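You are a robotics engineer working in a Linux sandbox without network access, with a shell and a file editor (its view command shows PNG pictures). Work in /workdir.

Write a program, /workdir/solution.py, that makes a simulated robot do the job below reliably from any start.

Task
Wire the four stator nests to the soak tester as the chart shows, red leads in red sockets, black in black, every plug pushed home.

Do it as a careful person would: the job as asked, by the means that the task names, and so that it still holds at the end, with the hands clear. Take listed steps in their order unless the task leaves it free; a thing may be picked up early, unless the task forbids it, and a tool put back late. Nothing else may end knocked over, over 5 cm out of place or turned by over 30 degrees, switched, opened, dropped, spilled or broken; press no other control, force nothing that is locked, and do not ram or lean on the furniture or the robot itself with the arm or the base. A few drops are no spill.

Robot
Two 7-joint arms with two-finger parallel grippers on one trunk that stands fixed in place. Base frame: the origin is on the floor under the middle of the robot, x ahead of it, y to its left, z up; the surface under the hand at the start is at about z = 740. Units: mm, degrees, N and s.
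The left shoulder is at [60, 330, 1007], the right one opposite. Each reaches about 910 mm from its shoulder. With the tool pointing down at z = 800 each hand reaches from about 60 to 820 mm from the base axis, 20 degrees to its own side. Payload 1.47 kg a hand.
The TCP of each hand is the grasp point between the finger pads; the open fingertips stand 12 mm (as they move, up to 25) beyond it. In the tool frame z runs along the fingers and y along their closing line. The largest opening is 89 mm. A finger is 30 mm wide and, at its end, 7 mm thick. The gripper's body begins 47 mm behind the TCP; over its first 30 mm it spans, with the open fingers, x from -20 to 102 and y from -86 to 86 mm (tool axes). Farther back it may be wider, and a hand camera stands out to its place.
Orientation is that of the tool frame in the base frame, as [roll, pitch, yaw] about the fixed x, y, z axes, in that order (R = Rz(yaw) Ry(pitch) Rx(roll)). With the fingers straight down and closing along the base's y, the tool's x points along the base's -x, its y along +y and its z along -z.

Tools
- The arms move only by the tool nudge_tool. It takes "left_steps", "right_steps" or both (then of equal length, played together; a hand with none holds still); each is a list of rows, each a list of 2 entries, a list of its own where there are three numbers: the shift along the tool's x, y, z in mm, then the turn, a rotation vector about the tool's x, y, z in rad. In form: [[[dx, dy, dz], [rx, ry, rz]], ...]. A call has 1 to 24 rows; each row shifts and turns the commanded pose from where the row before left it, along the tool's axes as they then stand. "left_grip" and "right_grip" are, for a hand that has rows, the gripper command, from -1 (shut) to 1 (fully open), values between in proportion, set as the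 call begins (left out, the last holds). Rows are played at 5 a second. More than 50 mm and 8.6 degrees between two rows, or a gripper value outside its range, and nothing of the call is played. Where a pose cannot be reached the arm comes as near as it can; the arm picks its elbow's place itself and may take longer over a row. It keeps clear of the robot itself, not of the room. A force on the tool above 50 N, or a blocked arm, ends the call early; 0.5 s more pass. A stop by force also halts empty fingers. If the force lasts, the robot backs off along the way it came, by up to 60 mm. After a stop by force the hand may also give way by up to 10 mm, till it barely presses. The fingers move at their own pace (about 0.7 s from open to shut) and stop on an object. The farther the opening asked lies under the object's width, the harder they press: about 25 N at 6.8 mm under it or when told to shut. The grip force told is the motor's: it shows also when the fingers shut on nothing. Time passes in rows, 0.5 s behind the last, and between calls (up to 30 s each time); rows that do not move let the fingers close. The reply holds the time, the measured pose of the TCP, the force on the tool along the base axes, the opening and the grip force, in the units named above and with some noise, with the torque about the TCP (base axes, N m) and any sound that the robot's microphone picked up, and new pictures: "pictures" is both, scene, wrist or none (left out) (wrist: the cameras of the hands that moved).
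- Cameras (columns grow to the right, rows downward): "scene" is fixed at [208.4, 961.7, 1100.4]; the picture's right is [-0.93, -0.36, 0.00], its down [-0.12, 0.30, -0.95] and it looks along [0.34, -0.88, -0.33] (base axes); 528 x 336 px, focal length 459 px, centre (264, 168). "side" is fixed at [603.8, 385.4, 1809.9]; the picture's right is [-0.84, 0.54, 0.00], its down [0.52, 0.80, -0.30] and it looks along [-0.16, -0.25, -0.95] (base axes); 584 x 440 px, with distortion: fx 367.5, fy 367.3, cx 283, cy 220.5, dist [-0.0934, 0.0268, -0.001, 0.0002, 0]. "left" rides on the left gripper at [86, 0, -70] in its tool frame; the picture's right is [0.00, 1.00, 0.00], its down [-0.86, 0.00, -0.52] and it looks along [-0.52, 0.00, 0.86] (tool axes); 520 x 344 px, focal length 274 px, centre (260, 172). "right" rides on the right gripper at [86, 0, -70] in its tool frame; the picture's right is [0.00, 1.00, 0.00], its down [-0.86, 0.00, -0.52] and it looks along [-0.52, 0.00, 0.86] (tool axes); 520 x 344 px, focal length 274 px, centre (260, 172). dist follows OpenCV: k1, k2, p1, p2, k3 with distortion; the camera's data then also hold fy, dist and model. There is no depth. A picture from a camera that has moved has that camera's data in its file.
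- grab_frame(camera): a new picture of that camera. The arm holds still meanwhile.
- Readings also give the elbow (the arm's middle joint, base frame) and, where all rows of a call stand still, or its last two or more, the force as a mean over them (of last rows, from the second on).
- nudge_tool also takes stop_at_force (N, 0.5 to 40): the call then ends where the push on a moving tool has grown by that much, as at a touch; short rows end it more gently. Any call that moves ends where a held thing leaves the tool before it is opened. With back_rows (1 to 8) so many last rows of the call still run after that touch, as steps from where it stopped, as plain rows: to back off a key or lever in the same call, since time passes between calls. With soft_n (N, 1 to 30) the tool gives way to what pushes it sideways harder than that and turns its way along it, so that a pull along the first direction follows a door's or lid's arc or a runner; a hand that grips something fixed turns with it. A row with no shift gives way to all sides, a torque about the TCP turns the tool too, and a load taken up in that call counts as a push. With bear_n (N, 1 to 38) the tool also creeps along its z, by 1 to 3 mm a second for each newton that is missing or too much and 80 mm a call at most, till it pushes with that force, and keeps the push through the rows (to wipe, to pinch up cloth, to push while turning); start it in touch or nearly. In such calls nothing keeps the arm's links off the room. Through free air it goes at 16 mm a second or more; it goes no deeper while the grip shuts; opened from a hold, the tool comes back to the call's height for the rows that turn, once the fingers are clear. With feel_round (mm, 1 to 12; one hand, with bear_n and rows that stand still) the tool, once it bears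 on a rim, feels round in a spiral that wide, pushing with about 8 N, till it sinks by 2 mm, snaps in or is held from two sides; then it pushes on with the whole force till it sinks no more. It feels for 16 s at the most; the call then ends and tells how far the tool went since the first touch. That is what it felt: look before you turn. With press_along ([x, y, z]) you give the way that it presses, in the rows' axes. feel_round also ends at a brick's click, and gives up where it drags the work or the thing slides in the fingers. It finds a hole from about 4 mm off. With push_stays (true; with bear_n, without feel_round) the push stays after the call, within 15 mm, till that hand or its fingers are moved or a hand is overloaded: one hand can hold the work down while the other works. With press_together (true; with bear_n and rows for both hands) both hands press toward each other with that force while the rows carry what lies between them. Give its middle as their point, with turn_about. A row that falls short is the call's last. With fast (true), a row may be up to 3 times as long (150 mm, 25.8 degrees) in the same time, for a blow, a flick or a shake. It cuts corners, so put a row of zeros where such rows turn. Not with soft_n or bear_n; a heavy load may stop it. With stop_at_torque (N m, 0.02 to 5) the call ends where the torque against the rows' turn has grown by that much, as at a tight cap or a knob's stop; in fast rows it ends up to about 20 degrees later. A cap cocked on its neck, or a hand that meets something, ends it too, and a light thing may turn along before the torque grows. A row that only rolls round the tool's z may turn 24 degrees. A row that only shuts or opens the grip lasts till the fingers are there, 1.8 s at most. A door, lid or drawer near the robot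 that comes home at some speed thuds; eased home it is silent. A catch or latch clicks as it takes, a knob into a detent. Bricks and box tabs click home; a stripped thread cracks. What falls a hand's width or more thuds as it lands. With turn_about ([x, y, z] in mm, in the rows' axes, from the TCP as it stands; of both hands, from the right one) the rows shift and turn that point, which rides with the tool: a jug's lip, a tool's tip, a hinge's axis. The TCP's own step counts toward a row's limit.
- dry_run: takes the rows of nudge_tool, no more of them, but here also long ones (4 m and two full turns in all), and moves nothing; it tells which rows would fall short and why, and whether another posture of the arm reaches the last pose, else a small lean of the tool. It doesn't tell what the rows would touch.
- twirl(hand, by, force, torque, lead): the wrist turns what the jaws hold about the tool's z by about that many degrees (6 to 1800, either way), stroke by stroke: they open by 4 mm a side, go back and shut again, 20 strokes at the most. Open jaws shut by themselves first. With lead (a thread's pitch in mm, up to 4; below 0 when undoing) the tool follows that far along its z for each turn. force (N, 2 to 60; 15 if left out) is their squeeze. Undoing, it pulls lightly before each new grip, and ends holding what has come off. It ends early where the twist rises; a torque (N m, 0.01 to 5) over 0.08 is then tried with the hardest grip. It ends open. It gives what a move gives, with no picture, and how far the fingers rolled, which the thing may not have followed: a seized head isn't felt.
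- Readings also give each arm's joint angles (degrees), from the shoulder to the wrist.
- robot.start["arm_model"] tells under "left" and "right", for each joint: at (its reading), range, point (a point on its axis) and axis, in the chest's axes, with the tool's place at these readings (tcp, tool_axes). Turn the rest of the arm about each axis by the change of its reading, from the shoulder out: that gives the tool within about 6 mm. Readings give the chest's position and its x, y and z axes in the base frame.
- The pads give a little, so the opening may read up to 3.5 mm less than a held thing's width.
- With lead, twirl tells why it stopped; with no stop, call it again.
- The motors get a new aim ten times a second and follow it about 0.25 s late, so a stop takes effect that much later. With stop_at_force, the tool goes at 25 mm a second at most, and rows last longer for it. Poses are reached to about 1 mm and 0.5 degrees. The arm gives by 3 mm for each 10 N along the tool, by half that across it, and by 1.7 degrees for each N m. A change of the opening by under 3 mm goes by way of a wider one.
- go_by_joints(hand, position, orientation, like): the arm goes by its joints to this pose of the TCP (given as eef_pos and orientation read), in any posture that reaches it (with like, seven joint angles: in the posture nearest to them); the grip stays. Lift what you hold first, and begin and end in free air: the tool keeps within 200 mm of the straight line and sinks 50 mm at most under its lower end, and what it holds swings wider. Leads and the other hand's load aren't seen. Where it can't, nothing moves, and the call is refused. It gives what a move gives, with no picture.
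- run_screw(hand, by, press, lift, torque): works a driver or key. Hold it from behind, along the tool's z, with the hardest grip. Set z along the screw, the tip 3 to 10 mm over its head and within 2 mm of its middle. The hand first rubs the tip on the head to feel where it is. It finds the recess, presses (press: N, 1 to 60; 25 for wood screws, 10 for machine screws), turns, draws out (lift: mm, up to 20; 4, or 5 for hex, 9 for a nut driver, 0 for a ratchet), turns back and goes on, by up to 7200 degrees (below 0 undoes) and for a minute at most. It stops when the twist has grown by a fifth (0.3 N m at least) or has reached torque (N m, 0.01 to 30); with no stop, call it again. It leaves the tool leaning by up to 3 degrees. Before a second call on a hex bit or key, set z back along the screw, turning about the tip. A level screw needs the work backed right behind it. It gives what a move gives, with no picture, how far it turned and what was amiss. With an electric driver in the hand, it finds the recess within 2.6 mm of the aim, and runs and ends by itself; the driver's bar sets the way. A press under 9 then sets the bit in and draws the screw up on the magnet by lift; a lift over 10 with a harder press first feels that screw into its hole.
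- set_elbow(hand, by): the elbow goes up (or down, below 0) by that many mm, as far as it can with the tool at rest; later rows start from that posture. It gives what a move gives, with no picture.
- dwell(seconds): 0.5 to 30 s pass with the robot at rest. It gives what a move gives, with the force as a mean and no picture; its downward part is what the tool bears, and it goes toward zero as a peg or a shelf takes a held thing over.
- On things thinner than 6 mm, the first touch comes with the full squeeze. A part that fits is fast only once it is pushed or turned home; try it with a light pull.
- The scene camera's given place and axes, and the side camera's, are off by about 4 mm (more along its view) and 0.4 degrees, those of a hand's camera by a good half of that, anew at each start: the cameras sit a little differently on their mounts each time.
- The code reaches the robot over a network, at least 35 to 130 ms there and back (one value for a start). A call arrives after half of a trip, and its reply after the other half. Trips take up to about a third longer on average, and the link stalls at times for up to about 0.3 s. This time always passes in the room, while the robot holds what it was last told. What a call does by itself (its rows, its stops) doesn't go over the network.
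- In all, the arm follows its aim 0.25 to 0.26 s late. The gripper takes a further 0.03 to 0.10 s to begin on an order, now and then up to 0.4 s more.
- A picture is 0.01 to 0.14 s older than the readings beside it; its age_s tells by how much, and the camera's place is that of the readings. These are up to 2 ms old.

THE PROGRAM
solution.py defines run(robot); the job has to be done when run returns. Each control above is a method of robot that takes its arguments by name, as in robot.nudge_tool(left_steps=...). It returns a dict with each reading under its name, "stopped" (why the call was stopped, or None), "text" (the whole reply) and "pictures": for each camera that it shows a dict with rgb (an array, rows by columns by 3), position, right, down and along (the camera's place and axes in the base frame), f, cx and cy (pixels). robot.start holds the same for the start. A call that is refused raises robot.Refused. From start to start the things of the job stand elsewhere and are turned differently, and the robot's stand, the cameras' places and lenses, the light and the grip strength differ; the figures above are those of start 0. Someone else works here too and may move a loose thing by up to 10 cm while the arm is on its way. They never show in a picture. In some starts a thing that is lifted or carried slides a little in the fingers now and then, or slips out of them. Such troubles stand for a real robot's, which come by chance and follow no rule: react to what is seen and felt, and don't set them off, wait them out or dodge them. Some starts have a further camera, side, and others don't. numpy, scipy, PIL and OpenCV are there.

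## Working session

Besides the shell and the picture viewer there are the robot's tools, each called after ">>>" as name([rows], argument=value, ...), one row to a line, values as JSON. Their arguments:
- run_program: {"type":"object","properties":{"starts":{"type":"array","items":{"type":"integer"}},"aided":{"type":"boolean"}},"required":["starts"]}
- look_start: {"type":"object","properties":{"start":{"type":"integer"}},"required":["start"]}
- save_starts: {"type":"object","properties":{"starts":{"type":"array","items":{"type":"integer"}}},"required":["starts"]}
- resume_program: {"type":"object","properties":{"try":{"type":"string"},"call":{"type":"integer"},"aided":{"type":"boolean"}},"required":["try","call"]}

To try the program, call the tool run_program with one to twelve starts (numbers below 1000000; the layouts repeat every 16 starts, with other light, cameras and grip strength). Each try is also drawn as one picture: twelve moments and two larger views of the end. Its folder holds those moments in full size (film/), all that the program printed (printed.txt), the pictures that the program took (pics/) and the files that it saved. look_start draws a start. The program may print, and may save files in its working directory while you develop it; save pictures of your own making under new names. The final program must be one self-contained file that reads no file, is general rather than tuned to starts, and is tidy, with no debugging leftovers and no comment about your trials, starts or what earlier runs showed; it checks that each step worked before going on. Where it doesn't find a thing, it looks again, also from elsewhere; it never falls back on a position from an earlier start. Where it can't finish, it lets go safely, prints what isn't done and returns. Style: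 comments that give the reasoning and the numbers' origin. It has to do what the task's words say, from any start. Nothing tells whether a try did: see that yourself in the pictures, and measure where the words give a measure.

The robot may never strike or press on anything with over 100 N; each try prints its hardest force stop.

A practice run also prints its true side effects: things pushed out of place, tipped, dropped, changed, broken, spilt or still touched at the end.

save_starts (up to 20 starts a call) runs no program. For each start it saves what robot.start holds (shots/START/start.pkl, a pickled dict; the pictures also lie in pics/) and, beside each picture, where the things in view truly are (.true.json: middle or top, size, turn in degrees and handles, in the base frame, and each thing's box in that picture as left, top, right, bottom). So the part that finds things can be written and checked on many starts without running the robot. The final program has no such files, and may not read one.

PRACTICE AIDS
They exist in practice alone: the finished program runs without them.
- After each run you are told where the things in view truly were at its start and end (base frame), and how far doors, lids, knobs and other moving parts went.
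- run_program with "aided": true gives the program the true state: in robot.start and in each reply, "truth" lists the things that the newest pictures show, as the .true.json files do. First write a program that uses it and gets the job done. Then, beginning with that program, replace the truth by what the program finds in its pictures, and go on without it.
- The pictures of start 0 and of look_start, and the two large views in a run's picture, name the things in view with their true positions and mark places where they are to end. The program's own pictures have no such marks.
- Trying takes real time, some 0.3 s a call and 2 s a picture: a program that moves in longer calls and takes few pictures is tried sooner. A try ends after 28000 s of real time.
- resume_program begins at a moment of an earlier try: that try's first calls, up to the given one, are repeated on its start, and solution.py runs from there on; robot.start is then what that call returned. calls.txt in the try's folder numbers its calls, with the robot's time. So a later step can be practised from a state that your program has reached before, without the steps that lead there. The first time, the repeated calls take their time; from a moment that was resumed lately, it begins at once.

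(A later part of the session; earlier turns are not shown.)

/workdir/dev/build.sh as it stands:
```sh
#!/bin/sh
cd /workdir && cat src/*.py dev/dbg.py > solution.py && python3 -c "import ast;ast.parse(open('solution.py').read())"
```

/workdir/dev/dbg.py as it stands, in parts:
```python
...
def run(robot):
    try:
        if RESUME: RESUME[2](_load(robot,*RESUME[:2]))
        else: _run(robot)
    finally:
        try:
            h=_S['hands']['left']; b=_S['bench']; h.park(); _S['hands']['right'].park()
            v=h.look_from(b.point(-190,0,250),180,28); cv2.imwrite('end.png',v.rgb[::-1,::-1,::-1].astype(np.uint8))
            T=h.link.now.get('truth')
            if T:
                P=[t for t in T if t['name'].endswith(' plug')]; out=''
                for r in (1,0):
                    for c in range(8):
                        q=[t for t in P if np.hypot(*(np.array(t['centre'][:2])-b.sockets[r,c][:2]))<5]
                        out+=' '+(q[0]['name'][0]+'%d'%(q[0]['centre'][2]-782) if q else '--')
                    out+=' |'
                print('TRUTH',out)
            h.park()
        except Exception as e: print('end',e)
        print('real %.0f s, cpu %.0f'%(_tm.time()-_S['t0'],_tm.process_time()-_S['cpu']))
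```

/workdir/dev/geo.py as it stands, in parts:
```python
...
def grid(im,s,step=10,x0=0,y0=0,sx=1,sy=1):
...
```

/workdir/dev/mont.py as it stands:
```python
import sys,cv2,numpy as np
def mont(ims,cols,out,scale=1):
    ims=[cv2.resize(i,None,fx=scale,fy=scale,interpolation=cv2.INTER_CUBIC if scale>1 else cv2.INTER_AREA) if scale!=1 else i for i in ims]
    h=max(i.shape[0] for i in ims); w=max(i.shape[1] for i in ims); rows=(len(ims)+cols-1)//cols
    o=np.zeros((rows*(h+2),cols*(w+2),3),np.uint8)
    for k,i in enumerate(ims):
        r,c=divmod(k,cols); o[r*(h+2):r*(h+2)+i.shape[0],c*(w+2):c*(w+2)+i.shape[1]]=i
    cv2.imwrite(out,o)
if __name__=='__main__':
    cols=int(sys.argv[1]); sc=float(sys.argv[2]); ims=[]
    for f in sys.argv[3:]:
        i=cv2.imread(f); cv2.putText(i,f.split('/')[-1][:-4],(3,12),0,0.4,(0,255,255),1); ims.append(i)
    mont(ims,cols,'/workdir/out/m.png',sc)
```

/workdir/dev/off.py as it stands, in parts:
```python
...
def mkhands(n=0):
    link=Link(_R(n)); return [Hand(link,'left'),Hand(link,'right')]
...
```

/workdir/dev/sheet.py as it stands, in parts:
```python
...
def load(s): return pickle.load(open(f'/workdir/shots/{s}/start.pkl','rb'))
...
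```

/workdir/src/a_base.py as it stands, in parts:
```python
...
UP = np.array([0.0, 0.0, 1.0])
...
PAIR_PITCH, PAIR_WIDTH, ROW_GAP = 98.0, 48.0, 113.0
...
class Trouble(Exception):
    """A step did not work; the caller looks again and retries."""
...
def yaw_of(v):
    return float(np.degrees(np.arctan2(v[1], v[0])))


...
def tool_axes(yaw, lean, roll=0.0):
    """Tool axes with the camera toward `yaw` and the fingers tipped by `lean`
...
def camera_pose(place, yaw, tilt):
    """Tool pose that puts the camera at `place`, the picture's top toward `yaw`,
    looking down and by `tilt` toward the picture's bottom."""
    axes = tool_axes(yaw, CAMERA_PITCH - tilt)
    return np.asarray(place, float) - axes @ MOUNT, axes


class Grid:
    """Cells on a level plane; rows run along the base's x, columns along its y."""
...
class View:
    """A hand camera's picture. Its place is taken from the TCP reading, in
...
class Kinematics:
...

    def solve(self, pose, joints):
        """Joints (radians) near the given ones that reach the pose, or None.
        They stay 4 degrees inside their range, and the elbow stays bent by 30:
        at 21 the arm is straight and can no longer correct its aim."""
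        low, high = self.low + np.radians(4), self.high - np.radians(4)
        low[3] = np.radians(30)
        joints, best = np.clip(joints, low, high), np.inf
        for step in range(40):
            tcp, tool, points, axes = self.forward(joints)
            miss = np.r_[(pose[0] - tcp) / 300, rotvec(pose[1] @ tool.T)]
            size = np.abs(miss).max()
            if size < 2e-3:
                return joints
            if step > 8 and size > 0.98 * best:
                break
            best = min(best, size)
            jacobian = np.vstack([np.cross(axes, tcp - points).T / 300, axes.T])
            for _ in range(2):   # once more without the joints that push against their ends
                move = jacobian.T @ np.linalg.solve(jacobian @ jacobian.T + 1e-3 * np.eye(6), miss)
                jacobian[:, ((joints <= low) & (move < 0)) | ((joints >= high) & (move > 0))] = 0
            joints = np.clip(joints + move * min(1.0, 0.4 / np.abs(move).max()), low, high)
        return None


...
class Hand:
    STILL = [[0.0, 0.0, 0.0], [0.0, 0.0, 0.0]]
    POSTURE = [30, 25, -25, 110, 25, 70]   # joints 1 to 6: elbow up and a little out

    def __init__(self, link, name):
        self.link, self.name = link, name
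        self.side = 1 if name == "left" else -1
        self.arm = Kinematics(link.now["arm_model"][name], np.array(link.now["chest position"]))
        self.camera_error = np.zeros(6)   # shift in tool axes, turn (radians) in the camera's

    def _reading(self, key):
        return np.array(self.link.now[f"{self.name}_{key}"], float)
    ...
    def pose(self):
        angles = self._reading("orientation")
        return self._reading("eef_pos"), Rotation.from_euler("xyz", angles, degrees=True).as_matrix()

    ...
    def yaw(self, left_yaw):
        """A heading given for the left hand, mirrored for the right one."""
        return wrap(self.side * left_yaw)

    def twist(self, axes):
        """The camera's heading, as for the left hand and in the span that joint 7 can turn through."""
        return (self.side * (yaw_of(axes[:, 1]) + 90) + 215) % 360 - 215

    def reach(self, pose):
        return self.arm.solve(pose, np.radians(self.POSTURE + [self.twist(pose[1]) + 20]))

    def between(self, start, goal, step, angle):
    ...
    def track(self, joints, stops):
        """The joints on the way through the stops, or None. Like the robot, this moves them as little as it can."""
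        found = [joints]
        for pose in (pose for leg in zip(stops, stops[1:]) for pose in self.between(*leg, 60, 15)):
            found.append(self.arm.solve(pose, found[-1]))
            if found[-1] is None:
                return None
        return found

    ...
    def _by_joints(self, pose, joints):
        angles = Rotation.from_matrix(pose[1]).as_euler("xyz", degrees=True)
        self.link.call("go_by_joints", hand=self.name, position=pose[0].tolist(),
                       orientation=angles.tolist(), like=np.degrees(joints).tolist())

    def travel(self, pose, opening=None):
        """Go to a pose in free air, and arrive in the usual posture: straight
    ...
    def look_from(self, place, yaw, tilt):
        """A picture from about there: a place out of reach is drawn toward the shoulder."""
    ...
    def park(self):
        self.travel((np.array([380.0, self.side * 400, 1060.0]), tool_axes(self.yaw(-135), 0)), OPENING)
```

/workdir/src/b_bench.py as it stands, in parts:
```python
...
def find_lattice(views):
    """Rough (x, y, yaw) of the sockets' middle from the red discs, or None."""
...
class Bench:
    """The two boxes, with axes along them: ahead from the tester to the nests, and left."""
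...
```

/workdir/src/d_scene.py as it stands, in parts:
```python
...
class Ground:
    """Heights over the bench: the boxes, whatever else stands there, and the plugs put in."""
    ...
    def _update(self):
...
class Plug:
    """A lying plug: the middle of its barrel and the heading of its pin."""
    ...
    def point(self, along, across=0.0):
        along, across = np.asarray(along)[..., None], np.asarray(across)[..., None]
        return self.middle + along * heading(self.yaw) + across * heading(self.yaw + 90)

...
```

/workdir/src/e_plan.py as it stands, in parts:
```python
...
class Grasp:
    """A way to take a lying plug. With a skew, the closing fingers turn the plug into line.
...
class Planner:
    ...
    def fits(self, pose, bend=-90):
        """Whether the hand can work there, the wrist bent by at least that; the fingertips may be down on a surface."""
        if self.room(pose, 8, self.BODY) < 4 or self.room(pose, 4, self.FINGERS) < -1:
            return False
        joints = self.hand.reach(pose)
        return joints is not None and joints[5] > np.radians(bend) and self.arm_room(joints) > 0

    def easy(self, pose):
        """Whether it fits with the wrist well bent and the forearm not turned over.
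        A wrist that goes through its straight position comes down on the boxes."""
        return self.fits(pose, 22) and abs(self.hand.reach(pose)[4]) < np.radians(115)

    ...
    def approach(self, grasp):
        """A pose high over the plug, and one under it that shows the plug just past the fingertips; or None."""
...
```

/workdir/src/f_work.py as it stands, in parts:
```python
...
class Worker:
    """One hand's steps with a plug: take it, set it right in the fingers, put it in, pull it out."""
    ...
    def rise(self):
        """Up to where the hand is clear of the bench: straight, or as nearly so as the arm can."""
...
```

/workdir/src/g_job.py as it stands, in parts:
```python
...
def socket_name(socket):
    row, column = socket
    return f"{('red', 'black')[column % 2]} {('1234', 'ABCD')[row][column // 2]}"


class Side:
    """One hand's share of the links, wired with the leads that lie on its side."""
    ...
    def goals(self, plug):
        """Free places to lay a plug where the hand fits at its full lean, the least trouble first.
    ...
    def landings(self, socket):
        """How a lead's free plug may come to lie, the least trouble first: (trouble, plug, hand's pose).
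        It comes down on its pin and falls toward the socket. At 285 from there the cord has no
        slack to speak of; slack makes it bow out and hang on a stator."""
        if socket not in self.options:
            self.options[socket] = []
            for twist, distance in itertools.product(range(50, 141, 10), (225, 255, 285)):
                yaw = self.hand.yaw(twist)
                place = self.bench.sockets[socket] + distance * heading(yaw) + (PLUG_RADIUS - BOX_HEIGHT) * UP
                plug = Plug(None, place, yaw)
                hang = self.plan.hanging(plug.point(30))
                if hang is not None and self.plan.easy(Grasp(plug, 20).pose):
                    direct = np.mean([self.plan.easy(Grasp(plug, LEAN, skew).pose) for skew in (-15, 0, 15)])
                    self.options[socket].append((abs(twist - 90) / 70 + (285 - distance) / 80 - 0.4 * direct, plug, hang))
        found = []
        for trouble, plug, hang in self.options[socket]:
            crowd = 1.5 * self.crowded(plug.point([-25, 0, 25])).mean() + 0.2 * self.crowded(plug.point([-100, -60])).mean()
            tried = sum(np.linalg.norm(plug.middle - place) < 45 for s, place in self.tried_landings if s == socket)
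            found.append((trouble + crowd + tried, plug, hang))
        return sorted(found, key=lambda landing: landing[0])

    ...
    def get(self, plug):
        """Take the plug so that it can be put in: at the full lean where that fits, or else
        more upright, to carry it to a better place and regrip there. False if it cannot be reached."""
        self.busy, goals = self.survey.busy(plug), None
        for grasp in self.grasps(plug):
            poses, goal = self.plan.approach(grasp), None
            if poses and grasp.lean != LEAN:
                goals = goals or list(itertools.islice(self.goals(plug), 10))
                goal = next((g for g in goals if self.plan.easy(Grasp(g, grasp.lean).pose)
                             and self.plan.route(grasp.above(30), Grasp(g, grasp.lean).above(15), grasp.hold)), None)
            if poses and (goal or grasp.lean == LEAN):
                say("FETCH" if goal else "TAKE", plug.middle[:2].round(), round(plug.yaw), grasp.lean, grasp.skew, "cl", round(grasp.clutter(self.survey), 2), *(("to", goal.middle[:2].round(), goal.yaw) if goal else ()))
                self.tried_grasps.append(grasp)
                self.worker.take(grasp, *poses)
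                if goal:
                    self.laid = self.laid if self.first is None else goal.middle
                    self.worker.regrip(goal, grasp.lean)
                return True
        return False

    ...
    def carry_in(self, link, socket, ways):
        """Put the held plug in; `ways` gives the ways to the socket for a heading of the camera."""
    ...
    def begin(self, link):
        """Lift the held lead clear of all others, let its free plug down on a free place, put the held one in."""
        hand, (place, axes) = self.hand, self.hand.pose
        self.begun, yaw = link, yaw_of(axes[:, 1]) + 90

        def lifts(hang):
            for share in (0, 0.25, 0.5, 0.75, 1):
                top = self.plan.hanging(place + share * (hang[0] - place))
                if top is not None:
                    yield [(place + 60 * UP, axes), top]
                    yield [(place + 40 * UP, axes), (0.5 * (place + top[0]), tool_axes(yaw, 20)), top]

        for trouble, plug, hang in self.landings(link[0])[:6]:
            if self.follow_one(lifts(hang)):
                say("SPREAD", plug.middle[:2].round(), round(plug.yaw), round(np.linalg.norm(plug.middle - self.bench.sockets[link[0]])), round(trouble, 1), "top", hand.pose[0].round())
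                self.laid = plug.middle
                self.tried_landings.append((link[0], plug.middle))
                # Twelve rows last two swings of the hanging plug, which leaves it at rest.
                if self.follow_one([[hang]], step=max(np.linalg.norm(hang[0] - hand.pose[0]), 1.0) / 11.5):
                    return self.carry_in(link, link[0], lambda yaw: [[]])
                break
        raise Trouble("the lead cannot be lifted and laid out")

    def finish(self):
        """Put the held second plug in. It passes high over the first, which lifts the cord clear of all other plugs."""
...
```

```bash
cd /workdir && cat > dev/t15.py <<'E'
exec(open('/workdir/dev/off.py').read())
import json
def truth(n):
    T=[]
    for f in glob.glob(f'/workdir/shots/{n}/pics/*.true.json'): 
        d=json.load(open(f)); T+=d if isinstance(d,list) else d.get('things',d)
    return list({tuple(t['centre']):t for t in T if 'plug' in t['name']}.values())
def setup(n):
    H=mkhands(n); r=find_lattice([View(h,h.link.now['pictures'][h.name]) for h in H])
    if r is None: return None
    b=Bench(np.array([*r[:2],770,r[2],ROW_GAP,0,PAIR_PITCH,PAIR_WIDTH])); g=Ground(b)
    links=sorted([((1,2*a+c),(0,2*p+c)) for a,p in enumerate([1,3,0,2]) for c in (0,1)],key=lambda p:p[0][1]+p[1][1])
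    S=[]
    for h in H:
        near=[[p for p in links[::h.side] if p[0][1]%2==c] for c in(0,1)]; s=Side(h,g,near[0][:2]+near[1][:2]); h.can_follow=lambda w:True
        s.crowded=lambda P:np.zeros(len(P)); S.append(s)
    return S
if __name__=='__main__':
  for n in map(int,sys.argv[1:]):
    S=setup(n)
    if not S: print(n,'no lattice'); continue
    print('==',n,S[0].bench.middle.round(),round(yaw_of(S[0].bench.ahead)))
    for s in S:
        t0=time.time(); o=''
        for l in s.links:
            L=s.landings(l[0]); far=[round(s.hand.side*p.yaw) for _,p,_ in L if np.linalg.norm(p.middle-s.bench.sockets[l[0]])>280]
            p=L[0][1]; o+=f' | {socket_name(l[0])} n{len(L)} far {min(far,default=0)}..{max(far,default=0)} best {s.hand.side*p.yaw:.0f}/{np.linalg.norm(p.middle-s.bench.sockets[l[0]]):.0f} h{s.hand.twist(L[0][2][1]):.0f} c{L[0][0]:.1f}'
        print(o,'%.1fs'%(time.time()-t0))
E
python3 dev/t15.py $(seq 0 15) | cut -c1-230
```

```text
== 0 [558.  69. 770.] 0
 | red A n27 far 70..140 best 90/286 h-60 c-0.3 | red 1 n27 far 50..140 best 90/286 h-80 c-0.3 | black A n28 far 60..140 best 90/286 h-80 c-0.4 | black 1 n30 far 50..140 best 90/286 h-100 c-0.4 4.0s
 | red D n29 far 60..140 best 90/286 h-100 c-0.4 | red 4 n30 far 50..140 best 90/286 h-100 c-0.4 | black D n29 far 60..140 best 90/286 h-80 c-0.4 | black 4 n30 far 50..140 best 90/286 h-100 c-0.4 3.9s
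== 1 [660.  73. 770.] -1
 | red A n19 far 90..140 best 90/286 h-40 c-0.3 | red 1 n27 far 70..140 best 90/286 h-60 c-0.3 | black A n20 far 90..140 best 90/286 h-40 c-0.3 | black 1 n29 far 60..140 best 90/286 h-80 c-0.4 4.3s
 | red D n23 far 80..140 best 90/286 h-60 c-0.3 | red 4 n30 far 50..140 best 90/286 h-100 c-0.4 | black D n22 far 80..140 best 90/286 h-60 c-0.3 | black 4 n30 far 50..140 best 90/286 h-80 c-0.4 3.3s
== 2 [614. -29. 770.] 0
 | red A n25 far 70..140 best 90/286 h-60 c-0.4 | red 1 n30 far 50..140 best 90/286 h-100 c-0.4 | black A n25 far 70..140 best 90/286 h-80 c-0.4 | black 1 n30 far 50..140 best 90/286 h-100 c-0.4 3.9s
 | red D n25 far 70..140 best 90/286 h-60 c-0.4 | red 4 n30 far 50..140 best 90/286 h-100 c-0.4 | black D n23 far 80..140 best 90/286 h-60 c-0.4 | black 4 n30 far 50..140 best 90/286 h-80 c-0.4 3.2s
== 3 [512.  70. 770.] -1
 | red A n29 far 60..140 best 90/286 h-80 c-0.3 | red 1 n16 far 100..140 best 100/286 h-100 c-0.3 | black A n30 far 50..140 best 90/286 h-80 c-0.4 | black 1 n19 far 90..140 best 90/286 h-100 c-0.4 2.6s
 | red D n30 far 50..140 best 90/286 h-100 c-0.4 | red 4 n30 far 50..140 best 90/286 h-100 c-0.4 | black D n30 far 50..140 best 90/286 h-100 c-0.4 | black 4 n30 far 50..140 best 90/286 h-100 c-0.4 3.1s
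== 4 [560.  69. 770.] 0
 | red A n27 far 70..140 best 90/286 h-60 c-0.3 | red 1 n28 far 50..140 best 90/286 h-80 c-0.3 | black A n28 far 60..140 best 90/286 h-80 c-0.4 | black 1 n30 far 50..140 best 90/286 h-100 c-0.4 3.8s
 | red D n29 far 60..140 best 90/286 h-100 c-0.4 | red 4 n30 far 50..140 best 90/286 h-100 c-0.4 | black D n29 far 60..140 best 90/286 h-80 c-0.4 | black 4 n30 far 50..140 best 90/286 h-100 c-0.4 3.1s
== 5 [660.  72. 770.] 0
 | red A n19 far 90..140 best 90/286 h-40 c-0.3 | red 1 n27 far 70..140 best 90/286 h-60 c-0.3 | black A n20 far 90..140 best 90/286 h-40 c-0.3 | black 1 n29 far 60..140 best 90/286 h-80 c-0.4 3.8s
 | red D n23 far 80..140 best 90/286 h-60 c-0.3 | red 4 n30 far 50..140 best 90/286 h-100 c-0.4 | black D n22 far 80..140 best 90/286 h-60 c-0.3 | black 4 n30 far 50..140 best 90/286 h-80 c-0.4 3.6s
== 6 [610. 122. 770.] 0
 | red A n20 far 90..140 best 90/286 h-40 c-0.3 | red 1 n29 far 60..140 best 90/286 h-60 c-0.3 | black A n22 far 80..140 best 90/286 h-40 c-0.4 | black 1 n30 far 50..140 best 90/286 h-80 c-0.3 3.6s
 | red D n26 far 70..140 best 90/286 h-80 c-0.3 | red 4 n30 far 50..140 best 90/286 h-100 c-0.4 | black D n26 far 70..140 best 90/286 h-80 c-0.4 | black 4 n30 far 50..140 best 90/286 h-100 c-0.4 3.2s
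== 7 [566. -29. 770.] 0
 | red A n29 far 60..140 best 90/286 h-80 c-0.4 | red 1 n30 far 50..140 best 90/286 h-100 c-0.4 | black A n29 far 60..140 best 90/286 h-80 c-0.4 | black 1 n30 far 50..140 best 90/286 h-100 c-0.4 3.2s
 | red D n29 far 60..140 best 90/286 h-80 c-0.4 | red 4 n30 far 50..140 best 90/286 h-100 c-0.4 | black D n27 far 70..140 best 90/286 h-60 c-0.4 | black 4 n30 far 50..140 best 90/286 h-100 c-0.4 3.2s
== 8 [560. 120. 770.] 0
 | red A n24 far 80..140 best 90/286 h-60 c-0.3 | red 1 n22 far 50..140 best 90/286 h-80 c-0.3 | black A n27 far 70..140 best 90/286 h-60 c-0.3 | black 1 n28 far 50..140 best 90/286 h-80 c-0.3 3.6s
 | red D n30 far 50..140 best 90/286 h-100 c-0.4 | red 4 n30 far 50..140 best 90/286 h-100 c-0.4 | black D n29 far 60..140 best 90/286 h-100 c-0.4 | black 4 n30 far 50..140 best 90/286 h-100 c-0.4 3.1s
== 9 [506.  73. 770.] 0
 | red A n30 far 50..140 best 90/286 h-80 c-0.3 | red 1 n16 far 100..140 best 100/286 h-100 c-0.3 | black A n30 far 50..140 best 90/286 h-80 c-0.4 | black 1 n18 far 100..140 best 100/286 h-100 c-0.3 3.8s
 | red D n30 far 50..140 best 90/286 h-100 c-0.4 | red 4 n30 far 50..140 best 90/286 h-100 c-0.4 | black D n30 far 50..140 best 90/286 h-100 c-0.4 | black 4 n30 far 50..140 best 90/286 h-100 c-0.4 3.6s
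== 10 [558.  73. 770.] 0
 | red A n27 far 70..140 best 90/286 h-60 c-0.3 | red 1 n24 far 50..140 best 90/286 h-80 c-0.3 | black A n28 far 60..140 best 90/286 h-80 c-0.4 | black 1 n29 far 50..140 best 90/286 h-100 c-0.4 3.3s
 | red D n30 far 50..140 best 90/286 h-100 c-0.4 | red 4 n30 far 50..140 best 90/286 h-100 c-0.4 | black D n29 far 60..140 best 90/286 h-80 c-0.4 | black 4 n30 far 50..140 best 90/286 h-100 c-0.4 3.4s
== 11 [608.  69. 770.] 0
 | red A n22 far 80..140 best 90/286 h-60 c-0.4 | red 1 n30 far 50..140 best 90/286 h-80 c-0.3 | black A n24 far 80..140 best 90/286 h-60 c-0.4 | black 1 n30 far 50..140 best 90/286 h-80 c-0.4 3.3s
 | red D n26 far 70..140 best 90/286 h-80 c-0.4 | red 4 n30 far 50..140 best 90/286 h-100 c-0.4 | black D n26 far 70..140 best 90/286 h-80 c-0.4 | black 4 n30 far 50..140 best 90/286 h-100 c-0.4 3.0s
== 12 [560.  69. 770.] 0
 | red A n27 far 70..140 best 90/286 h-60 c-0.3 | red 1 n28 far 50..140 best 90/286 h-80 c-0.3 | black A n28 far 60..140 best 90/286 h-80 c-0.4 | black 1 n30 far 50..140 best 90/286 h-100 c-0.4 3.5s
 | red D n29 far 60..140 best 90/286 h-100 c-0.4 | red 4 n30 far 50..140 best 90/286 h-100 c-0.4 | black D n29 far 60..140 best 90/286 h-80 c-0.4 | black 4 n30 far 50..140 best 90/286 h-100 c-0.4 3.1s
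== 13 [610.  70. 770.] 0
 | red A n22 far 80..140 best 90/286 h-40 c-0.4 | red 1 n30 far 50..140 best 90/286 h-80 c-0.3 | black A n24 far 80..140 best 90/286 h-60 c-0.4 | black 1 n30 far 50..140 best 90/286 h-80 c-0.4 3.2s
 | red D n26 far 70..140 best 90/286 h-80 c-0.4 | red 4 n30 far 50..140 best 90/286 h-100 c-0.4 | black D n26 far 70..140 best 90/286 h-80 c-0.4 | black 4 n30 far 50..140 best 90/286 h-100 c-0.4 2.9s
== 14 [558.  24. 770.] 0
 | red A n28 far 60..140 best 90/286 h-60 c-0.4 | red 1 n29 far 50..140 best 90/286 h-100 c-0.4 | black A n29 far 60..140 best 90/286 h-80 c-0.4 | black 1 n30 far 50..140 best 90/286 h-100 c-0.4 3.1s
 | red D n29 far 60..140 best 90/286 h-80 c-0.4 | red 4 n30 far 50..140 best 90/286 h-100 c-0.4 | black D n29 far 60..140 best 90/286 h-80 c-0.4 | black 4 n30 far 50..140 best 90/286 h-100 c-0.4 3.2s
== 15 [558.  71. 770.] -1
 | red A n27 far 70..140 best 90/286 h-60 c-0.3 | red 1 n28 far 50..140 best 90/286 h-80 c-0.3 | black A n28 far 60..140 best 90/286 h-60 c-0.4 | black 1 n30 far 50..140 best 90/286 h-100 c-0.4 3.3s
 | red D n30 far 50..140 best 90/286 h-100 c-0.4 | red 4 n30 far 50..140 best 90/286 h-100 c-0.4 | black D n29 far 60..140 best 90/286 h-80 c-0.4 | black 4 n30 far 50..140 best 90/286 h-100 c-0.4 3.3s
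```

```bash
cd /workdir && cat > dev/t16.py <<'E'
exec(open('/workdir/dev/t15.py').read().split("if __name__")[0])
# kinematic dry simulation: no pictures, no physics
class Fake:
    class Refused(Exception): pass
    def __init__(s,H): s.H={h.name:h for h in H}; s.worst=[]
    def _rows(s,h,rows):
        p,R=h.pose; j=h.joints; short=False
        for d,r in rows:
            p2=p+R@np.array(d); R2=R@Rotation.from_rotvec(r).as_matrix()
            n=int(max(np.linalg.norm(d)/50,np.linalg.norm(r)/0.2))+1
            for k in range(1,n+1):
                q=h.arm.solve((p+(p2-p)*k/n,R@Rotation.from_rotvec(np.array(r)*k/n).as_matrix()),j)
                if q is None: return p,R,j,True
                j=q
            p,R=p2,R2
        return p,R,j,False
    def _rep(s,n,p,R,j,**k): return {n+'_eef_pos':p,n+'_orientation':Rotation.from_matrix(R).as_euler('xyz',degrees=True),n+'_joint angles':np.degrees(j),'stopped':None,**k}
    def nudge_tool(s,**k):
        n='left' if 'left_steps' in k else 'right'; h=s.H[n]; p,R,j,short=s._rows(h,k[n+'_steps'])
        r=s._rep(n,p,R,j,text='out of reach' if short else ('heard: snap' if 'bear_n' in k else ''))
        if n+'_grip' in k: r[n+'_grip_width']=max((k[n+'_grip']+1)/2*89,12.3)
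        if 'bear_n' in k: s.worst.append(np.degrees(j).round().astype(int).tolist())
        return r
    def dry_run(s,**k):
        n='left' if 'left_steps' in k else 'right'; return {'text':'fall short' if s._rows(s.H[n],k[n+'_steps'])[3] else ''}
    def go_by_joints(s,hand,position,orientation,like):
        return s._rep(hand,np.array(position),Rotation.from_euler('xyz',orientation,degrees=True).as_matrix(),np.radians(like),text='')
class FS:
    def __init__(s,g,plugs): s.P=plugs; s.grid=Grid([0,-900],[1200,900],4.); s.leads=np.zeros(s.grid.shape,np.float32)
    def busy(s,p): return s.leads
    def plugs(s,c,l=0): return s.P
def sim(n,verbose=False):
    global Survey,say,socket_pixel
    S=setup(n); link=S[0].hand.link; link.robot=Fake([s.hand for s in S]); log=[]
    say=lambda *a:log.append(' '.join(str(np.round(x).astype(int).tolist() if isinstance(x,np.ndarray) else x) for x in a)) if a[0] in('TAKE','FETCH','SPREAD','CARRY') else None
    socket_pixel=lambda *a:1; Hand.look=lambda s:None; Worker.slip=lambda s,g:0.0
    T=truth(n); rng=np.random.default_rng(n); bad=0
    for s in S:
        del s.hand.can_follow; s.hand.park()
        P=[Plug(int(t['name'][0]=='b'),np.array(t['centre']),0) for t in T if (t['centre'][1]-s.bench.middle[1])*s.hand.side>0]
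        P+=[Plug(0,s.bench.point(a,s.hand.side*(s.bench.end+o),6),0) for a,o in((190,90),(175,200),(-150,100),(-150,210))]
        for k,p in enumerate(P):
            p.yaw=s.hand.yaw(-90+rng.uniform(-32,32)); l=s.links[k%4]; s.ground.standing-=set(l); s.ground._update(); s.begun=None; s.tried_stances=[]; s.tried_landings=[]; s.tried_grasps=[]
            try:
                for stage in(0,1):
                    s.worker.rise(); s.hand.travel(camera_pose(s.bench.point(0,s.hand.side*(s.bench.end+200),320),s.hand.yaw(-90),0))
                    s.survey=FS(s.ground,[p]); Survey=lambda *a:s.survey
                    if not s.get(p): raise Trouble('get')
                    if stage==0:
                        s.begin(l); d=s.laid-s.first; p=Plug(0,s.laid+np.r_[rng.uniform(-20,20,2),0],yaw_of(d)+rng.uniform(-20,25)*s.hand.side)
                    else: s.finish()
                if verbose: print(' ; '.join(log))
            except Trouble as e:
                bad+=1; print('FAIL',n,s.hand.name,p.middle.round(),round(p.yaw),e,'::',' ; '.join(log),np.degrees(s.hand.joints).round()); s.worker.hold=None; s.hand._by_joints(*(lambda q:(q,s.hand.reach(q)))((np.array([380.0,s.hand.side*400,1060.0]),tool_axes(s.hand.yaw(-135),0))))
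            sim.fetch+=sum('FETCH' in x for x in log); sim.n+=2; log.clear()
    print(n,'bad',bad,'fetch',sim.fetch,'of',sim.n,flush=True)
sim.fetch=sim.n=0
for n in sys.argv[1:]:
    if n!='-v': sim(int(n),'-v' in sys.argv)
E
python3 - <<'E'
def sub(path,a,b):
    s=open(path).read(); assert s.count(a)==1,(path,a[:60],s.count(a)); open(path,'w').write(s.replace(a,b))
A='/workdir/src/a_base.py'
sub(A,'''    POSTURE = [30, 25, -25, 110, 25, 70]   # joints 1 to 6: elbow up and a little out
''','''    # The usual postures, joints 1 to 6: with the camera inward, and outward, where joint 7 is near its end.
    INWARD, OUTWARD = [30, 25, -25, 110, 25, 70], [55, 50, -45, 110, 0, 60]
''')
sub(A,'''        return self.arm.solve(pose, np.radians(self.POSTURE + [self.twist(pose[1]) + 20]))
''','''        """Joints for the pose, near the usual posture; or None."""
        twist = self.twist(pose[1])
        return self.arm.solve(pose, np.radians((self.OUTWARD if twist > 30 else self.INWARD) + [twist + 20]))
''')
E
(time python3 dev/t16.py -v 9 | cut -c1-330) 2>&1 & (python3 dev/t16.py 1 | cut -c1-400) ; wait
```

```text
FAIL 1 left [505. 354. 746.] -89 there is no way to socket red A :: TAKE [505, 354] -89 60.0 0 cl 0.0 ; SPREAD [719, 528] 90 286 -0.3 top [497, 329, 1170] [-11.  39. -39.  56.  83.  84. -85.]
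1 bad 1 fetch 0 of 36
TAKE [385, 352] -66 60.0 0 cl 0.0 ; SPREAD [562, 529] 90 286 -0.3 top [369, 325, 1170] ; CARRY red A psi 150.0 0 ; TAKE [553, 533] 105 60.0 0 cl 0.0 ; CARRY red 2 psi 150.0 4
TAKE [422, 360] -76 60.0 0 cl 0.0 ; SPREAD [352, 512] 110 286 -0.1 top [410, 334, 1170] ; CARRY red 1 psi -170.0 0 ; TAKE [368, 526] 131 60.0 0 cl 0.0 ; CARRY red C psi -170.0 4
TAKE [472, 384] -120 60.0 0 cl 0.0 ; SPREAD [562, 481] 90 286 -0.3 top [474, 356, 1170] ; CARRY black A psi -180.0 0 ; TAKE [559, 480] 73 60.0 15 cl 0.0 ; CARRY black 2 psi 150.0 4
TAKE [510, 385] -122 60.0 0 cl 0.0 ; SPREAD [400, 477] 100 286 -0.1 top [512, 357, 1170] ; CARRY black 1 psi -180.0 0 ; TAKE [413, 496] 115 60.0 0 cl 0.0 ; CARRY black C psi -170.0 4
TAKE [541, 316] -102 60.0 0 cl 0.0 ; SPREAD [562, 529] 90 286 -0.3 top [537, 290, 1170] ; CARRY red A psi 160.0 0 ; TAKE [570, 521] 103 60.0 0 cl 0.0 ; CARRY red 2 psi 160.0 4
TAKE [576, 331] -104 60.0 0 cl 0.0 ; SPREAD [352, 512] 110 286 -0.1 top [573, 305, 1170] ; CARRY red 1 psi -170.0 0 ; TAKE [363, 531] 134 60.0 0 cl 0.0 ; CARRY red C psi -180.0 4
FAIL 9 left [696. 334. 746.] -65 the left hand fell short of its aim :: TAKE [696, 334] -65 60.0 0 cl 0.0 ; SPREAD [562, 481] 90 286 -0.3 top [695, 307, 1170] ; CARRY black A psi 150.0 0 [  30.    1.  -23.  122.   -1.   49. -170.]
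TAKE [680, 444] -64 60.0 0 cl 0.0 ; SPREAD [400, 477] 100 286 -0.1 top [694, 422, 1170] ; CARRY black 1 psi -180.0 0 ; TAKE [408, 479] 122 60.0 0 cl 0.0 ; CARRY black C psi -170.0 4
TAKE [356, 344] -116 60.0 0 cl 0.0 ; SPREAD [562, 529] 90 286 -0.3 top [356, 317, 1170] ; CARRY red A psi 160.0 0 ; TAKE [557, 533] 91 60.0 0 cl 0.0 ; CARRY red 2 psi 160.0 4
TAKE [356, 454] -71 60.0 0 cl 0.0 ; SPREAD [352, 512] 110 286 -0.1 top [342, 428, 1170] ; CARRY red 1 psi -170.0 0 ; TAKE [339, 494] 96 60.0 0 cl 0.0 ; CARRY red C psi -170.0 4
TAKE [371, -218] 60 60.0 0 cl 0.0 ; SPREAD [562, -335] -90 286 -0.4 top [354, -190, 1170] ; CARRY red D psi -150.0 0 ; TAKE [547, -346] -87 60.0 0 cl 0.0 ; CARRY red 3 psi -150.0 4
TAKE [408, -211] 82 60.0 0 cl 0.0 ; SPREAD [449, -335] -90 286 -0.4 top [398, -186, 1170] ; CARRY red 4 psi 170.0 0 ; TAKE [460, -352] -112 60.0 0 cl 0.0 ; CARRY red B psi -150.0 4
TAKE [463, -243] 73 60.0 0 cl 0.0 ; SPREAD [562, -383] -90 286 -0.4 top [450, -217, 1170] ; CARRY black D psi -150.0 0 ; TAKE [555, -395] -97 60.0 0 cl 0.0 ; CARRY black 3 psi -160.0 4
TAKE [500, -237] 84 60.0 0 cl 0.0 ; SPREAD [449, -383] -90 286 -0.4 top [490, -212, 1170] ; CARRY black 4 psi 170.0 0 ; TAKE [440, -396] -104 60.0 0 cl 0.0 ; CARRY black B psi -170.0 4
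TAKE [696, -188] 79 60.0 0 cl 0.0 ; SPREAD [562, -335] -90 286 -0.4 top [700, -162, 1170] ; CARRY red D psi -150.0 0 ; TAKE [574, -346] -103 60.0 0 cl 0.0 ; CARRY red 3 psi -150.0 4
TAKE [680, -298] 117 60.0 -15 cl 0.0 ; SPREAD [449, -335] -90 286 -0.4 top [692, -272, 1170] ; CARRY red 4 psi -180.0 0 ; TAKE [429, -348] -105 60.0 0 cl 0.0 ; CARRY red B psi -150.0 4
TAKE [356, -198] 87 60.0 0 cl 0.0 ; SPREAD [562, -383] -90 286 -0.4 top [347, -173, 1170] ; CARRY black D psi -160.0 0 ; TAKE [567, -379] -99 60.0 0 cl 0.0 ; CARRY black 3 psi -160.0 4
TAKE [356, -308] 101 60.0 0 cl 0.0 ; SPREAD [449, -383] -90 286 -0.4 top [351, -282, 1170] ; CARRY black 4 psi 170.0 0 ; TAKE [458, -402] -87 60.0 0 cl 0.0 ; CARRY black B psi -180.0 4
9 bad 1 fetch 0 of 36

real	0m43.500s
user	0m42.839s
sys	0m0.308s
```

```bash
cd /workdir && python3 - <<'E'
def sub(path,a,b):
    s=open(path).read(); assert s.count(a)==1,(path,a[:60],s.count(a)); open(path,'w').write(s.replace(a,b))
G='/workdir/src/g_job.py'
sub(G,'''                    return self.carry_in(link, link[0], lambda yaw: [[]])
''','''                    halfway = 0.6 * hang[0] + 0.4 * (self.bench.sockets[link[0]] + 100 * UP), hang[1]
                    return self.carry_in(link, link[0], lambda yaw: ([], [halfway]))
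''')
sub(G,"self.plan.easy(Grasp(plug, 20).pose):","any(self.plan.easy(Grasp(plug, lean).pose) for lean in (20, 0)):")
E
(python3 dev/t16.py 0 1 2 3 4 5 6 7| cut -c1-330) > out/a.txt 2>&1 & (python3 dev/t16.py 8 9 10 11 12 13 14 15 | cut -c1-330) > out/b.txt 2>&1; wait; cat out/a.txt out/b.txt
```

```text
0 bad 0 fetch 0 of 36
FAIL 1 left [841. 441. 746.] -112 get ::  [ -28.   44.    5.   58.   24.   91. -116.]
1 bad 1 fetch 1 of 72
2 bad 0 fetch 1 of 108
3 bad 0 fetch 2 of 144
FAIL 4 left [736. 440. 746.] -100 there is no clear way down :: FETCH [736, 440] -100 20 0 cl 0.0 to [740, 440] -75.0 [   4.   55.  -53.   49.   56.  104. -130.]
4 bad 1 fetch 3 of 180
5 bad 0 fetch 3 of 216
FAIL 6 left [786. 493. 746.] -113 get ::  [ -13.   40.  -30.   68.   42.   97. -132.]
6 bad 1 fetch 4 of 252
FAIL 7 left [634. 432. 746.] 115 the left hand fell short of its aim :: TAKE [607, 278] -58 60.0 0 cl 0.0 ; SPREAD [622, 427] 90 286 -0.4 top [589, 250, 1170] ; CARRY red A psi 160.0 0 ; TAKE [634, 432] 115 60.0 0 cl 0.0 ; CARRY red 2 psi 160.0 4 [  22.    1.   -3.  119.   -9.   33. -161.]
FAIL 7 left [610. 435. 746.] 79 the left hand fell short of its aim :: TAKE [416, 242] -121 60.0 0 cl 0.0 ; SPREAD [622, 427] 90 286 -0.4 top [418, 214, 1170] ; CARRY red A psi 160.0 0 ; TAKE [610, 435] 79 60.0 0 cl 0.0 ; CARRY red 2 psi 160.0 4 [  31.    1.  -12.  119.   -9.   33. -161.]
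7 bad 2 fetch 5 of 288
FAIL 8 right [ 750. -141.  746.] 116 there is no clear way :: FETCH [750, -141] 116 0 0 cl 0.0 to [760, -151] 90.0 [  28.   71.  -37.   40.   36.   76. -111.]
8 bad 1 fetch 3 of 36
FAIL 9 left [696. 334. 746.] -65 the left hand fell short of its aim :: TAKE [696, 334] -65 60.0 0 cl 0.0 ; SPREAD [562, 481] 90 286 -0.3 top [695, 307, 1170] ; CARRY black A psi 150.0 0 [  30.    1.  -23.  122.   -1.   49. -170.]
9 bad 1 fetch 3 of 72
FAIL 10 left [732. 444. 746.] -101 there is no clear way down :: FETCH [732, 444] -101 20 0 cl 0.0 to [738, 444] -75.0 [   4.   55.  -54.   49.   56.  105. -132.]
10 bad 1 fetch 4 of 108
FAIL 11 right [ 782. -302.  746.] 120 there is no clear way down :: FETCH [782, -302] 120 0 -30 cl 0.0 to [748, -262] 90.0 [  12.   49.  -29.   49.   21.   86. -100.]
11 bad 1 fetch 5 of 144
12 bad 0 fetch 7 of 180
13 bad 0 fetch 7 of 216
14 bad 0 fetch 8 of 252
15 bad 0 fetch 9 of 288
```

```bash
cd /workdir && grep -h -E "FETCH|TAKE|fetch" runs/00[78]_start1/printed.txt | head -20 | cut -c1-120; cat > dev/t17.py <<'E'
exec(open('/workdir/dev/t15.py').read().split("if __name__")[0])
s=setup(1)[0]
for P in((841,441,-112),(841,340,-112),(841,340,-90),(786,493,-113),(880,340,-90)):
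    p=Plug(0,np.array([*P[:2],746.]),P[2]); print(P)
    for lean in(60,40,20,0,-25,-40):
        o='%4d'%lean
        for skew in(-45,-30,-15,0,15,30,45):
            g=Grasp(p,lean,skew); j=s.hand.reach(g.pose)
            o+='   '+('--' if j is None else '%2d'%np.degrees(j[3]))+('f' if s.plan.fits(g.pose) else ' ')+('e' if s.plan.easy(g.pose) else ' ')+('a' if s.plan.approach(g) else ' ')
        print(o)
E
python3 dev/t17.py
```

```text
(841, 441, -112)
  60   --      --      --      --      --      --      --   
  40   --      --      --      --      --      --      --   
  20   --      --      --      --      --      --      --   
   0   --      --      --      --      --      --      --   
 -25   63fea   57fea   43fea   --      --      --      --   
 -40   80f     75f     63fea   36fea   --      --      --   
(841, 340, -112)
  60   --      --      --      --      --      --      --   
  40   --      --      --      --      --      --      --   
  20   --      --      --      --      --      --      --   
   0   --      --      --      --      --      --      --   
 -25   64      57      40      --      --      --      --   
 -40   81      73      58      --      --      --      --   
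(841, 340, -90)
  60   --      --      --      --      --      42fea   67fea
  40   --      --      --      --      --      37fea   61fea
  20   --      --      --      --      --      --      29fea
   0   --      --      --      --      --      --      --   
 -25   51      --      --      --      --      --      --   
 -40   68      46      --      --      --      --      --   
(786, 493, -113)
  60   --      --      --      --      --      --      --   
  40   --      --      --      --      --      --      --   
  20   --      --      --      --      --      --      --   
   0   --      --      --      --      --      --      --   
 -25   83f     79fea   73fea   63fea   46fea   --      --   
 -40   96f     93f     86f     73fea   52fea   --      --   
(880, 340, -90)
  60   --      --      --      --      --      --      49fea
  40   --      --      --      --      --      --      34fea
  20   --      --      --      --      --      --      --   
   0   --      --      --      --      --      --      --   
 -25   --      --      --      --      --      --      --   
 -40   44      --      --      --      --      --      --   
```

```bash
cd /workdir && head -c 1200 runs/008_start1/printed.txt; ls runs/008_start1 runs/007_start1 | tr '\n' ' ' | cut -c1-600; python3 - <<'E'
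exec(open('/workdir/dev/t15.py').read().split("if __name__")[0])
for n in range(16):
    T=truth(n); print(n,len(T),sorted([(int(t['centre'][0]),int(t['centre'][1]),int(t['yaw'])) for t in T if t['centre'][0]>700]))
E
```

```text
Traceback (most recent call last):
  File "solution.py", line 463, in run
    x,y,yaw=find_lattice(v); lat=np.array([x,y,770,yaw,ROW_GAP,0,PAIR_PITCH,PAIR_WIDTH]); B=Bench(lat)
    ^^^^^^^
TypeError: cannot unpack non-iterable NoneType object
runs/007_start1: calls.txt film film.png pics printed.txt solution.py  runs/008_start1: calls.txt film film.png pics printed.txt solution.py 
0 10 []
1 10 [(702, 346, 9), (739, 349, 120)]
2 10 []
3 10 []
4 10 []
5 10 [(716, 342, 107)]
6 10 []
7 10 []
8 10 []
9 10 []
10 10 []
11 10 []
12 10 []
13 10 []
14 10 []
15 10 []
```

```bash
cd /workdir && python3 - <<'E'
def sub(path,a,b):
    s=open(path).read(); assert s.count(a)==1,(path,a[:60],s.count(a)); open(path,'w').write(s.replace(a,b))
A='/workdir/src/a_base.py'
sub(A,'''    def solve(self, pose, joints):
        """Joints (radians) near the given ones that reach the pose, or None.
        They stay 4 degrees inside their range, and the elbow stays bent by 30:
        at 21 the arm is straight and can no longer correct its aim."""
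        low, high = self.low + np.radians(4), self.high - np.radians(4)
        low[3] = np.radians(30)
''','''    def solve(self, pose, joints, spare):
        """Joints (radians) near the given ones that reach the pose, or None. They keep `spare`
        degrees from their ends, and the elbow twice that from 21, where the arm is straight."""
        low, high = self.low + np.radians(spare), self.high - np.radians(spare)
        low[3] = np.radians(21 + 2 * spare)
''')
sub(A,"+ [twist + 20]))","+ [twist + 20]), 6)")
sub(A,"self.arm.solve(pose, found[-1]))","self.arm.solve(pose, found[-1], 2))")
sub('/workdir/dev/t16.py',"as_matrix()),j)\n","as_matrix()),j,0)\n")
G='/workdir/src/g_job.py'
sub(G,'''                goals = goals or list(itertools.islice(self.goals(plug), 10))
''','''                goals = goals or list(itertools.islice(self.goals(plug), 40))
''')
D='/workdir/dev/dbg.py'
s=open(D).read(); i=s.index("            v=h.look_from(b.point(-190,0,250)"); j=s.index("            if T:")
s=s[:i]+'''            T=[]; ims=[]
            for y in (150,-20):
                v=h.look_from(b.point(-120,y,330),180,12); ims.append(v.rgb[::-1,::-1,::-1].astype(np.uint8)); T+=h.link.now.get('truth') or []
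            cv2.imwrite('end.png',np.hstack(ims))
'''+s[j:]
open(D,'w').write(s)
E
(python3 dev/t16.py 1 4 6 7| cut -c1-330) > out/a.txt 2>&1 & (python3 dev/t16.py 8 9 10 11 | cut -c1-330) > out/b.txt 2>&1; wait; cat out/a.txt out/b.txt; sh dev/build.sh
```

```text
1 bad 0 fetch 2 of 36
4 bad 0 fetch 3 of 72
6 bad 0 fetch 5 of 108
FAIL 7 right [ 617. -418.  746.] -97 the right hand fell short of its aim :: TAKE [756, -290] 70 60.0 0 cl 0.0 ; SPREAD [622, -437] -90 286 -0.4 top [771, -269, 1170] ; CARRY red D psi -150.0 0 ; TAKE [617, -418] -97 60.0 0 cl 0.0 ; CARRY red 3 psi -150.0 4 [  26.    1.   -9.  119.   -6.   34. -167.]
7 bad 1 fetch 6 of 144
8 bad 0 fetch 3 of 36
FAIL 9 left [385. 352. 746.] -66 the left hand fell short of its aim :: TAKE [385, 352] -66 60.0 0 cl 0.0 ; SPREAD [562, 529] 90 286 -0.3 top [369, 325, 1170] ; CARRY red A psi 160.0 1 [  82.    6.  -76.  130.    7.   36. -175.]
9 bad 1 fetch 3 of 72
10 bad 0 fetch 4 of 108
11 bad 0 fetch 5 of 144
```

>>> run_program(starts=[1,9], aided=true)

```text
start 1: the program crashed; ended at 5 s after 5 calls; force stops 0; side effects: none; picture: runs/013_start1/film.png
truly, at the start (base frame, mm): red lead middle [558.0, 449.0, 743.0]; red plug middle [505.0, 354.0, 746.0], turned -19.0 degrees; red plug middle [540.0, 341.0, 746.0], turned -18.0 degrees; black lead middle [571.0, -338.0, 744.0]; black plug middle [502.0, -256.0, 746.0], turned 27.0 degrees; black plug middle [534.0, -232.0, 746.0], turned 26.0 degrees; red lead middle [586.0, -340.0, 744.0]; red plug middle [590.0, -232.0, 746.0], turned 152.0 degrees; red plug middle [630.0, -238.0, 746.0], turned 168.0 degrees; black lead middle [595.0, 489.0, 743.0]; black plug middle [600.0, 380.0, 746.0], turned -24.0 degrees; black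 plug middle [636.0, 388.0, 746.0], turned 21.0 degrees; red lead middle [712.0, 455.0, 743.0]; red plug middle [702.0, 346.0, 746.0], turned 9.0 degrees; red plug middle [739.0, 349.0, 746.0], turned 120.0 degrees; black lead middle [689.0, -332.0, 743.0]
truly, at the end (base frame, mm): red lead middle [558.0, 449.0, 743.0]; red plug middle [505.0, 354.0, 746.0], turned -19.0 degrees; red plug middle [540.0, 341.0, 746.0], turned -18.0 degrees; black lead middle [571.0, -338.0, 744.0]; black plug middle [502.0, -256.0, 746.0], turned 27.0 degrees; black plug middle [534.0, -232.0, 746.0], turned 26.0 degrees; red lead middle [586.0, -340.0, 744.0]; red plug middle [590.0, -232.0, 746.0], turned 152.0 degrees; red plug middle [630.0, -238.0, 746.0], turned 168.0 degrees; black lead middle [595.0, 489.0, 743.0]; black plug middle [600.0, 380.0, 746.0], turned -24.0 degrees; black plug middle [636.0, 388.0, 746.0], turned 21.0 degrees; red lead middle [712.0, 455.0, 743.0]; red plug middle [702.0, 346.0, 746.0], turned 9.0 degrees; red plug middle [739.0, 349.0, 746.0], turned 120.0 degrees; black lead middle [689.0, -332.0, 743.0]
end 'bench'
real 7 s, cpu 1
Traceback (most recent call last):
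  File "solution.py", line 1572, in run
    else: _run(robot)
          ~~~~^^^^^^^
  File "solution.py", line 1513, in run
    if not attempt(lambda: wire_all(hands)):
           ~~~~~~~^^^^^^^^^^^^^^^^^^^^^^^^^
  File "solution.py", line 1453, in attempt
    action()
    ~~~~~~^^
  File "solution.py", line 1513, in <lambda>
    if not attempt(lambda: wire_all(hands)):
                           ~~~~~~~~^^^^^^^
  File "solution.py", line 1494, in wire_all
    bench, views = find_bench(hands)
                   ~~~~~~~~~~^^^^^^^
  File "solution.py", line 1476, in find_bench
    views.append((number, hand.look_from(bench.point(ahead, hand.side * out, height), hand.yaw(yaw), tilt)))
                          ~~~~~~~~~~~~~~^^^^^^^^^^^^^^^^^^^^^^^^^^^^^^^^^^^^^^^^^^^^^^^^^^^^^^^^^^^^^^^^^^
  File "solution.py", line 382, in look_from
    return self.look()
           ~~~~~~~~~^^
  File "solution.py", line 1545, in _l
    v=_look(self); v.n=_S['n']; v.who=self.name; _pk.dump(_vd(v),open('v%04d.pkl'%_S['n'],'wb')); return v
  File "solution.py", line 294, in look
    return View(self, self.link.call("grab_frame", camera=self.name)["pictures"][self.name])
                      ~~~~~~~~~~~~~~^^^^^^^^^^^^^^^^^^^^^^^^^^^^^^^^
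  File "solution.py", line 1537, in _c
    f.write('%d %.1f %s %s n=%d %s %s F%s w%s J%s %s\n'%(_S['n'],r['t'],control[:5],h[0],len(k.get(h+'_steps',[])),r[h+'_eef_pos'],r[h+'_orientation'],r[h+'_ft_force'],r[h+'_grip_width'],np.round(r[h+'_joint angles']).astype(int).tolist(),' | '.join(l for l in t.split('\n') if 'heard' in l or 'stopped' in l or 'reach' in l)))
                                                                 ~^^^^^
KeyError: 't'

start 9: the program crashed; ended at 6 s after 5 calls; force stops 0; side effects: none; picture: runs/013_start9/film.png
truly, at the start (base frame, mm): red lead middle [383.0, 462.0, 743.0]; red plug middle [385.0, 352.0, 746.0], turned 17.0 degrees; red plug middle [422.0, 360.0, 746.0], turned 127.0 degrees; black lead middle [410.0, -320.0, 743.0]; black plug middle [371.0, -218.0, 746.0], turned 5.0 degrees; black plug middle [408.0, -211.0, 746.0], turned -161.0 degrees; red lead middle [498.0, -346.0, 743.0]; red plug middle [463.0, -243.0, 746.0], turned -164.0 degrees; red plug middle [500.0, -237.0, 746.0], turned -137.0 degrees; black lead middle [487.0, 492.0, 743.0]; black plug middle [472.0, 384.0, 746.0], turned 174.0 degrees; black plug middle [510.0, 385.0, 746.0], turned 149.0 degrees; red lead middle [508.0, 417.0, 746.0]; red plug middle [541.0, 316.0, 746.0], turned 37.0 degrees; red plug middle [576.0, 331.0, 746.0], turned -160.0 degrees; black lead middle [594.0, -337.0, 743.0]
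truly, at the end (base frame, mm): red lead middle [383.0, 462.0, 743.0]; red plug middle [385.0, 352.0, 746.0], turned 17.0 degrees; red plug middle [422.0, 360.0, 746.0], turned 127.0 degrees; black lead middle [410.0, -320.0, 743.0]; black plug middle [371.0, -218.0, 746.0], turned 5.0 degrees; black plug middle [408.0, -211.0, 746.0], turned -161.0 degrees; red lead middle [498.0, -346.0, 743.0]; red plug middle [463.0, -243.0, 746.0], turned -164.0 degrees; red plug middle [500.0, -237.0, 746.0], turned -137.0 degrees; black lead middle [487.0, 492.0, 743.0]; black plug middle [472.0, 384.0, 746.0], turned 174.0 degrees; black plug middle [510.0, 385.0, 746.0], turned 149.0 degrees; red lead middle [508.0, 417.0, 746.0]; red plug middle [541.0, 316.0, 746.0], turned 37.0 degrees; red plug middle [576.0, 331.0, 746.0], turned -160.0 degrees; black lead middle [594.0, -337.0, 743.0]
end 'bench'
real 8 s, cpu 1
Traceback (most recent call last):
  File "solution.py", line 1572, in run
    else: _run(robot)
          ~~~~^^^^^^^
  File "solution.py", line 1513, in run
    if not attempt(lambda: wire_all(hands)):
           ~~~~~~~^^^^^^^^^^^^^^^^^^^^^^^^^
  File "solution.py", line 1453, in attempt
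    action()
    ~~~~~~^^
  File "solution.py", line 1513, in <lambda>
    if not attempt(lambda: wire_all(hands)):
                           ~~~~~~~~^^^^^^^
  File "solution.py", line 1494, in wire_all
    bench, views = find_bench(hands)
                   ~~~~~~~~~~^^^^^^^
  File "solution.py", line 1476, in find_bench
    views.append((number, hand.look_from(bench.point(ahead, hand.side * out, height), hand.yaw(yaw), tilt)))
                          ~~~~~~~~~~~~~~^^^^^^^^^^^^^^^^^^^^^^^^^^^^^^^^^^^^^^^^^^^^^^^^^^^^^^^^^^^^^^^^^^
  File "solution.py", line 382, in look_from
    return self.look()
           ~~~~~~~~~^^
  File "solution.py", line 1545, in _l
    v=_look(self); v.n=_S['n']; v.who=self.name; _pk.dump(_vd(v),open('v%04d.pkl'%_S['n'],'wb')); return v
  File "solution.py", line 294, in look
    return View(self, self.link.call("grab_frame", camera=self.name)["pictures"][self.name])
                      ~~~~~~~~~~~~~~^^^^^^^^^^^^^^^^^^^^^^^^^^^^^^^^
  File "solution.py", line 1537, in _c
    f.write('%d %.1f %s %s n=%d %s %s F%s w%s J%s %s\n'%(_S['n'],r['t'],control[:5],h[0],len(k.get(h+'_steps',[])),r[h+'_eef_pos'],r[h+'_orientation'],r[h+'_ft_force'],r[h+'_grip_width'],np.round(r[h+'_joint angles']).astype(int).tolist(),' | '.join(l for l in t.split('\n') if 'heard' in l or 'stopped' in l or 'reach' in l)))
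                                                                 ~^^^^^
KeyError: 't'
```

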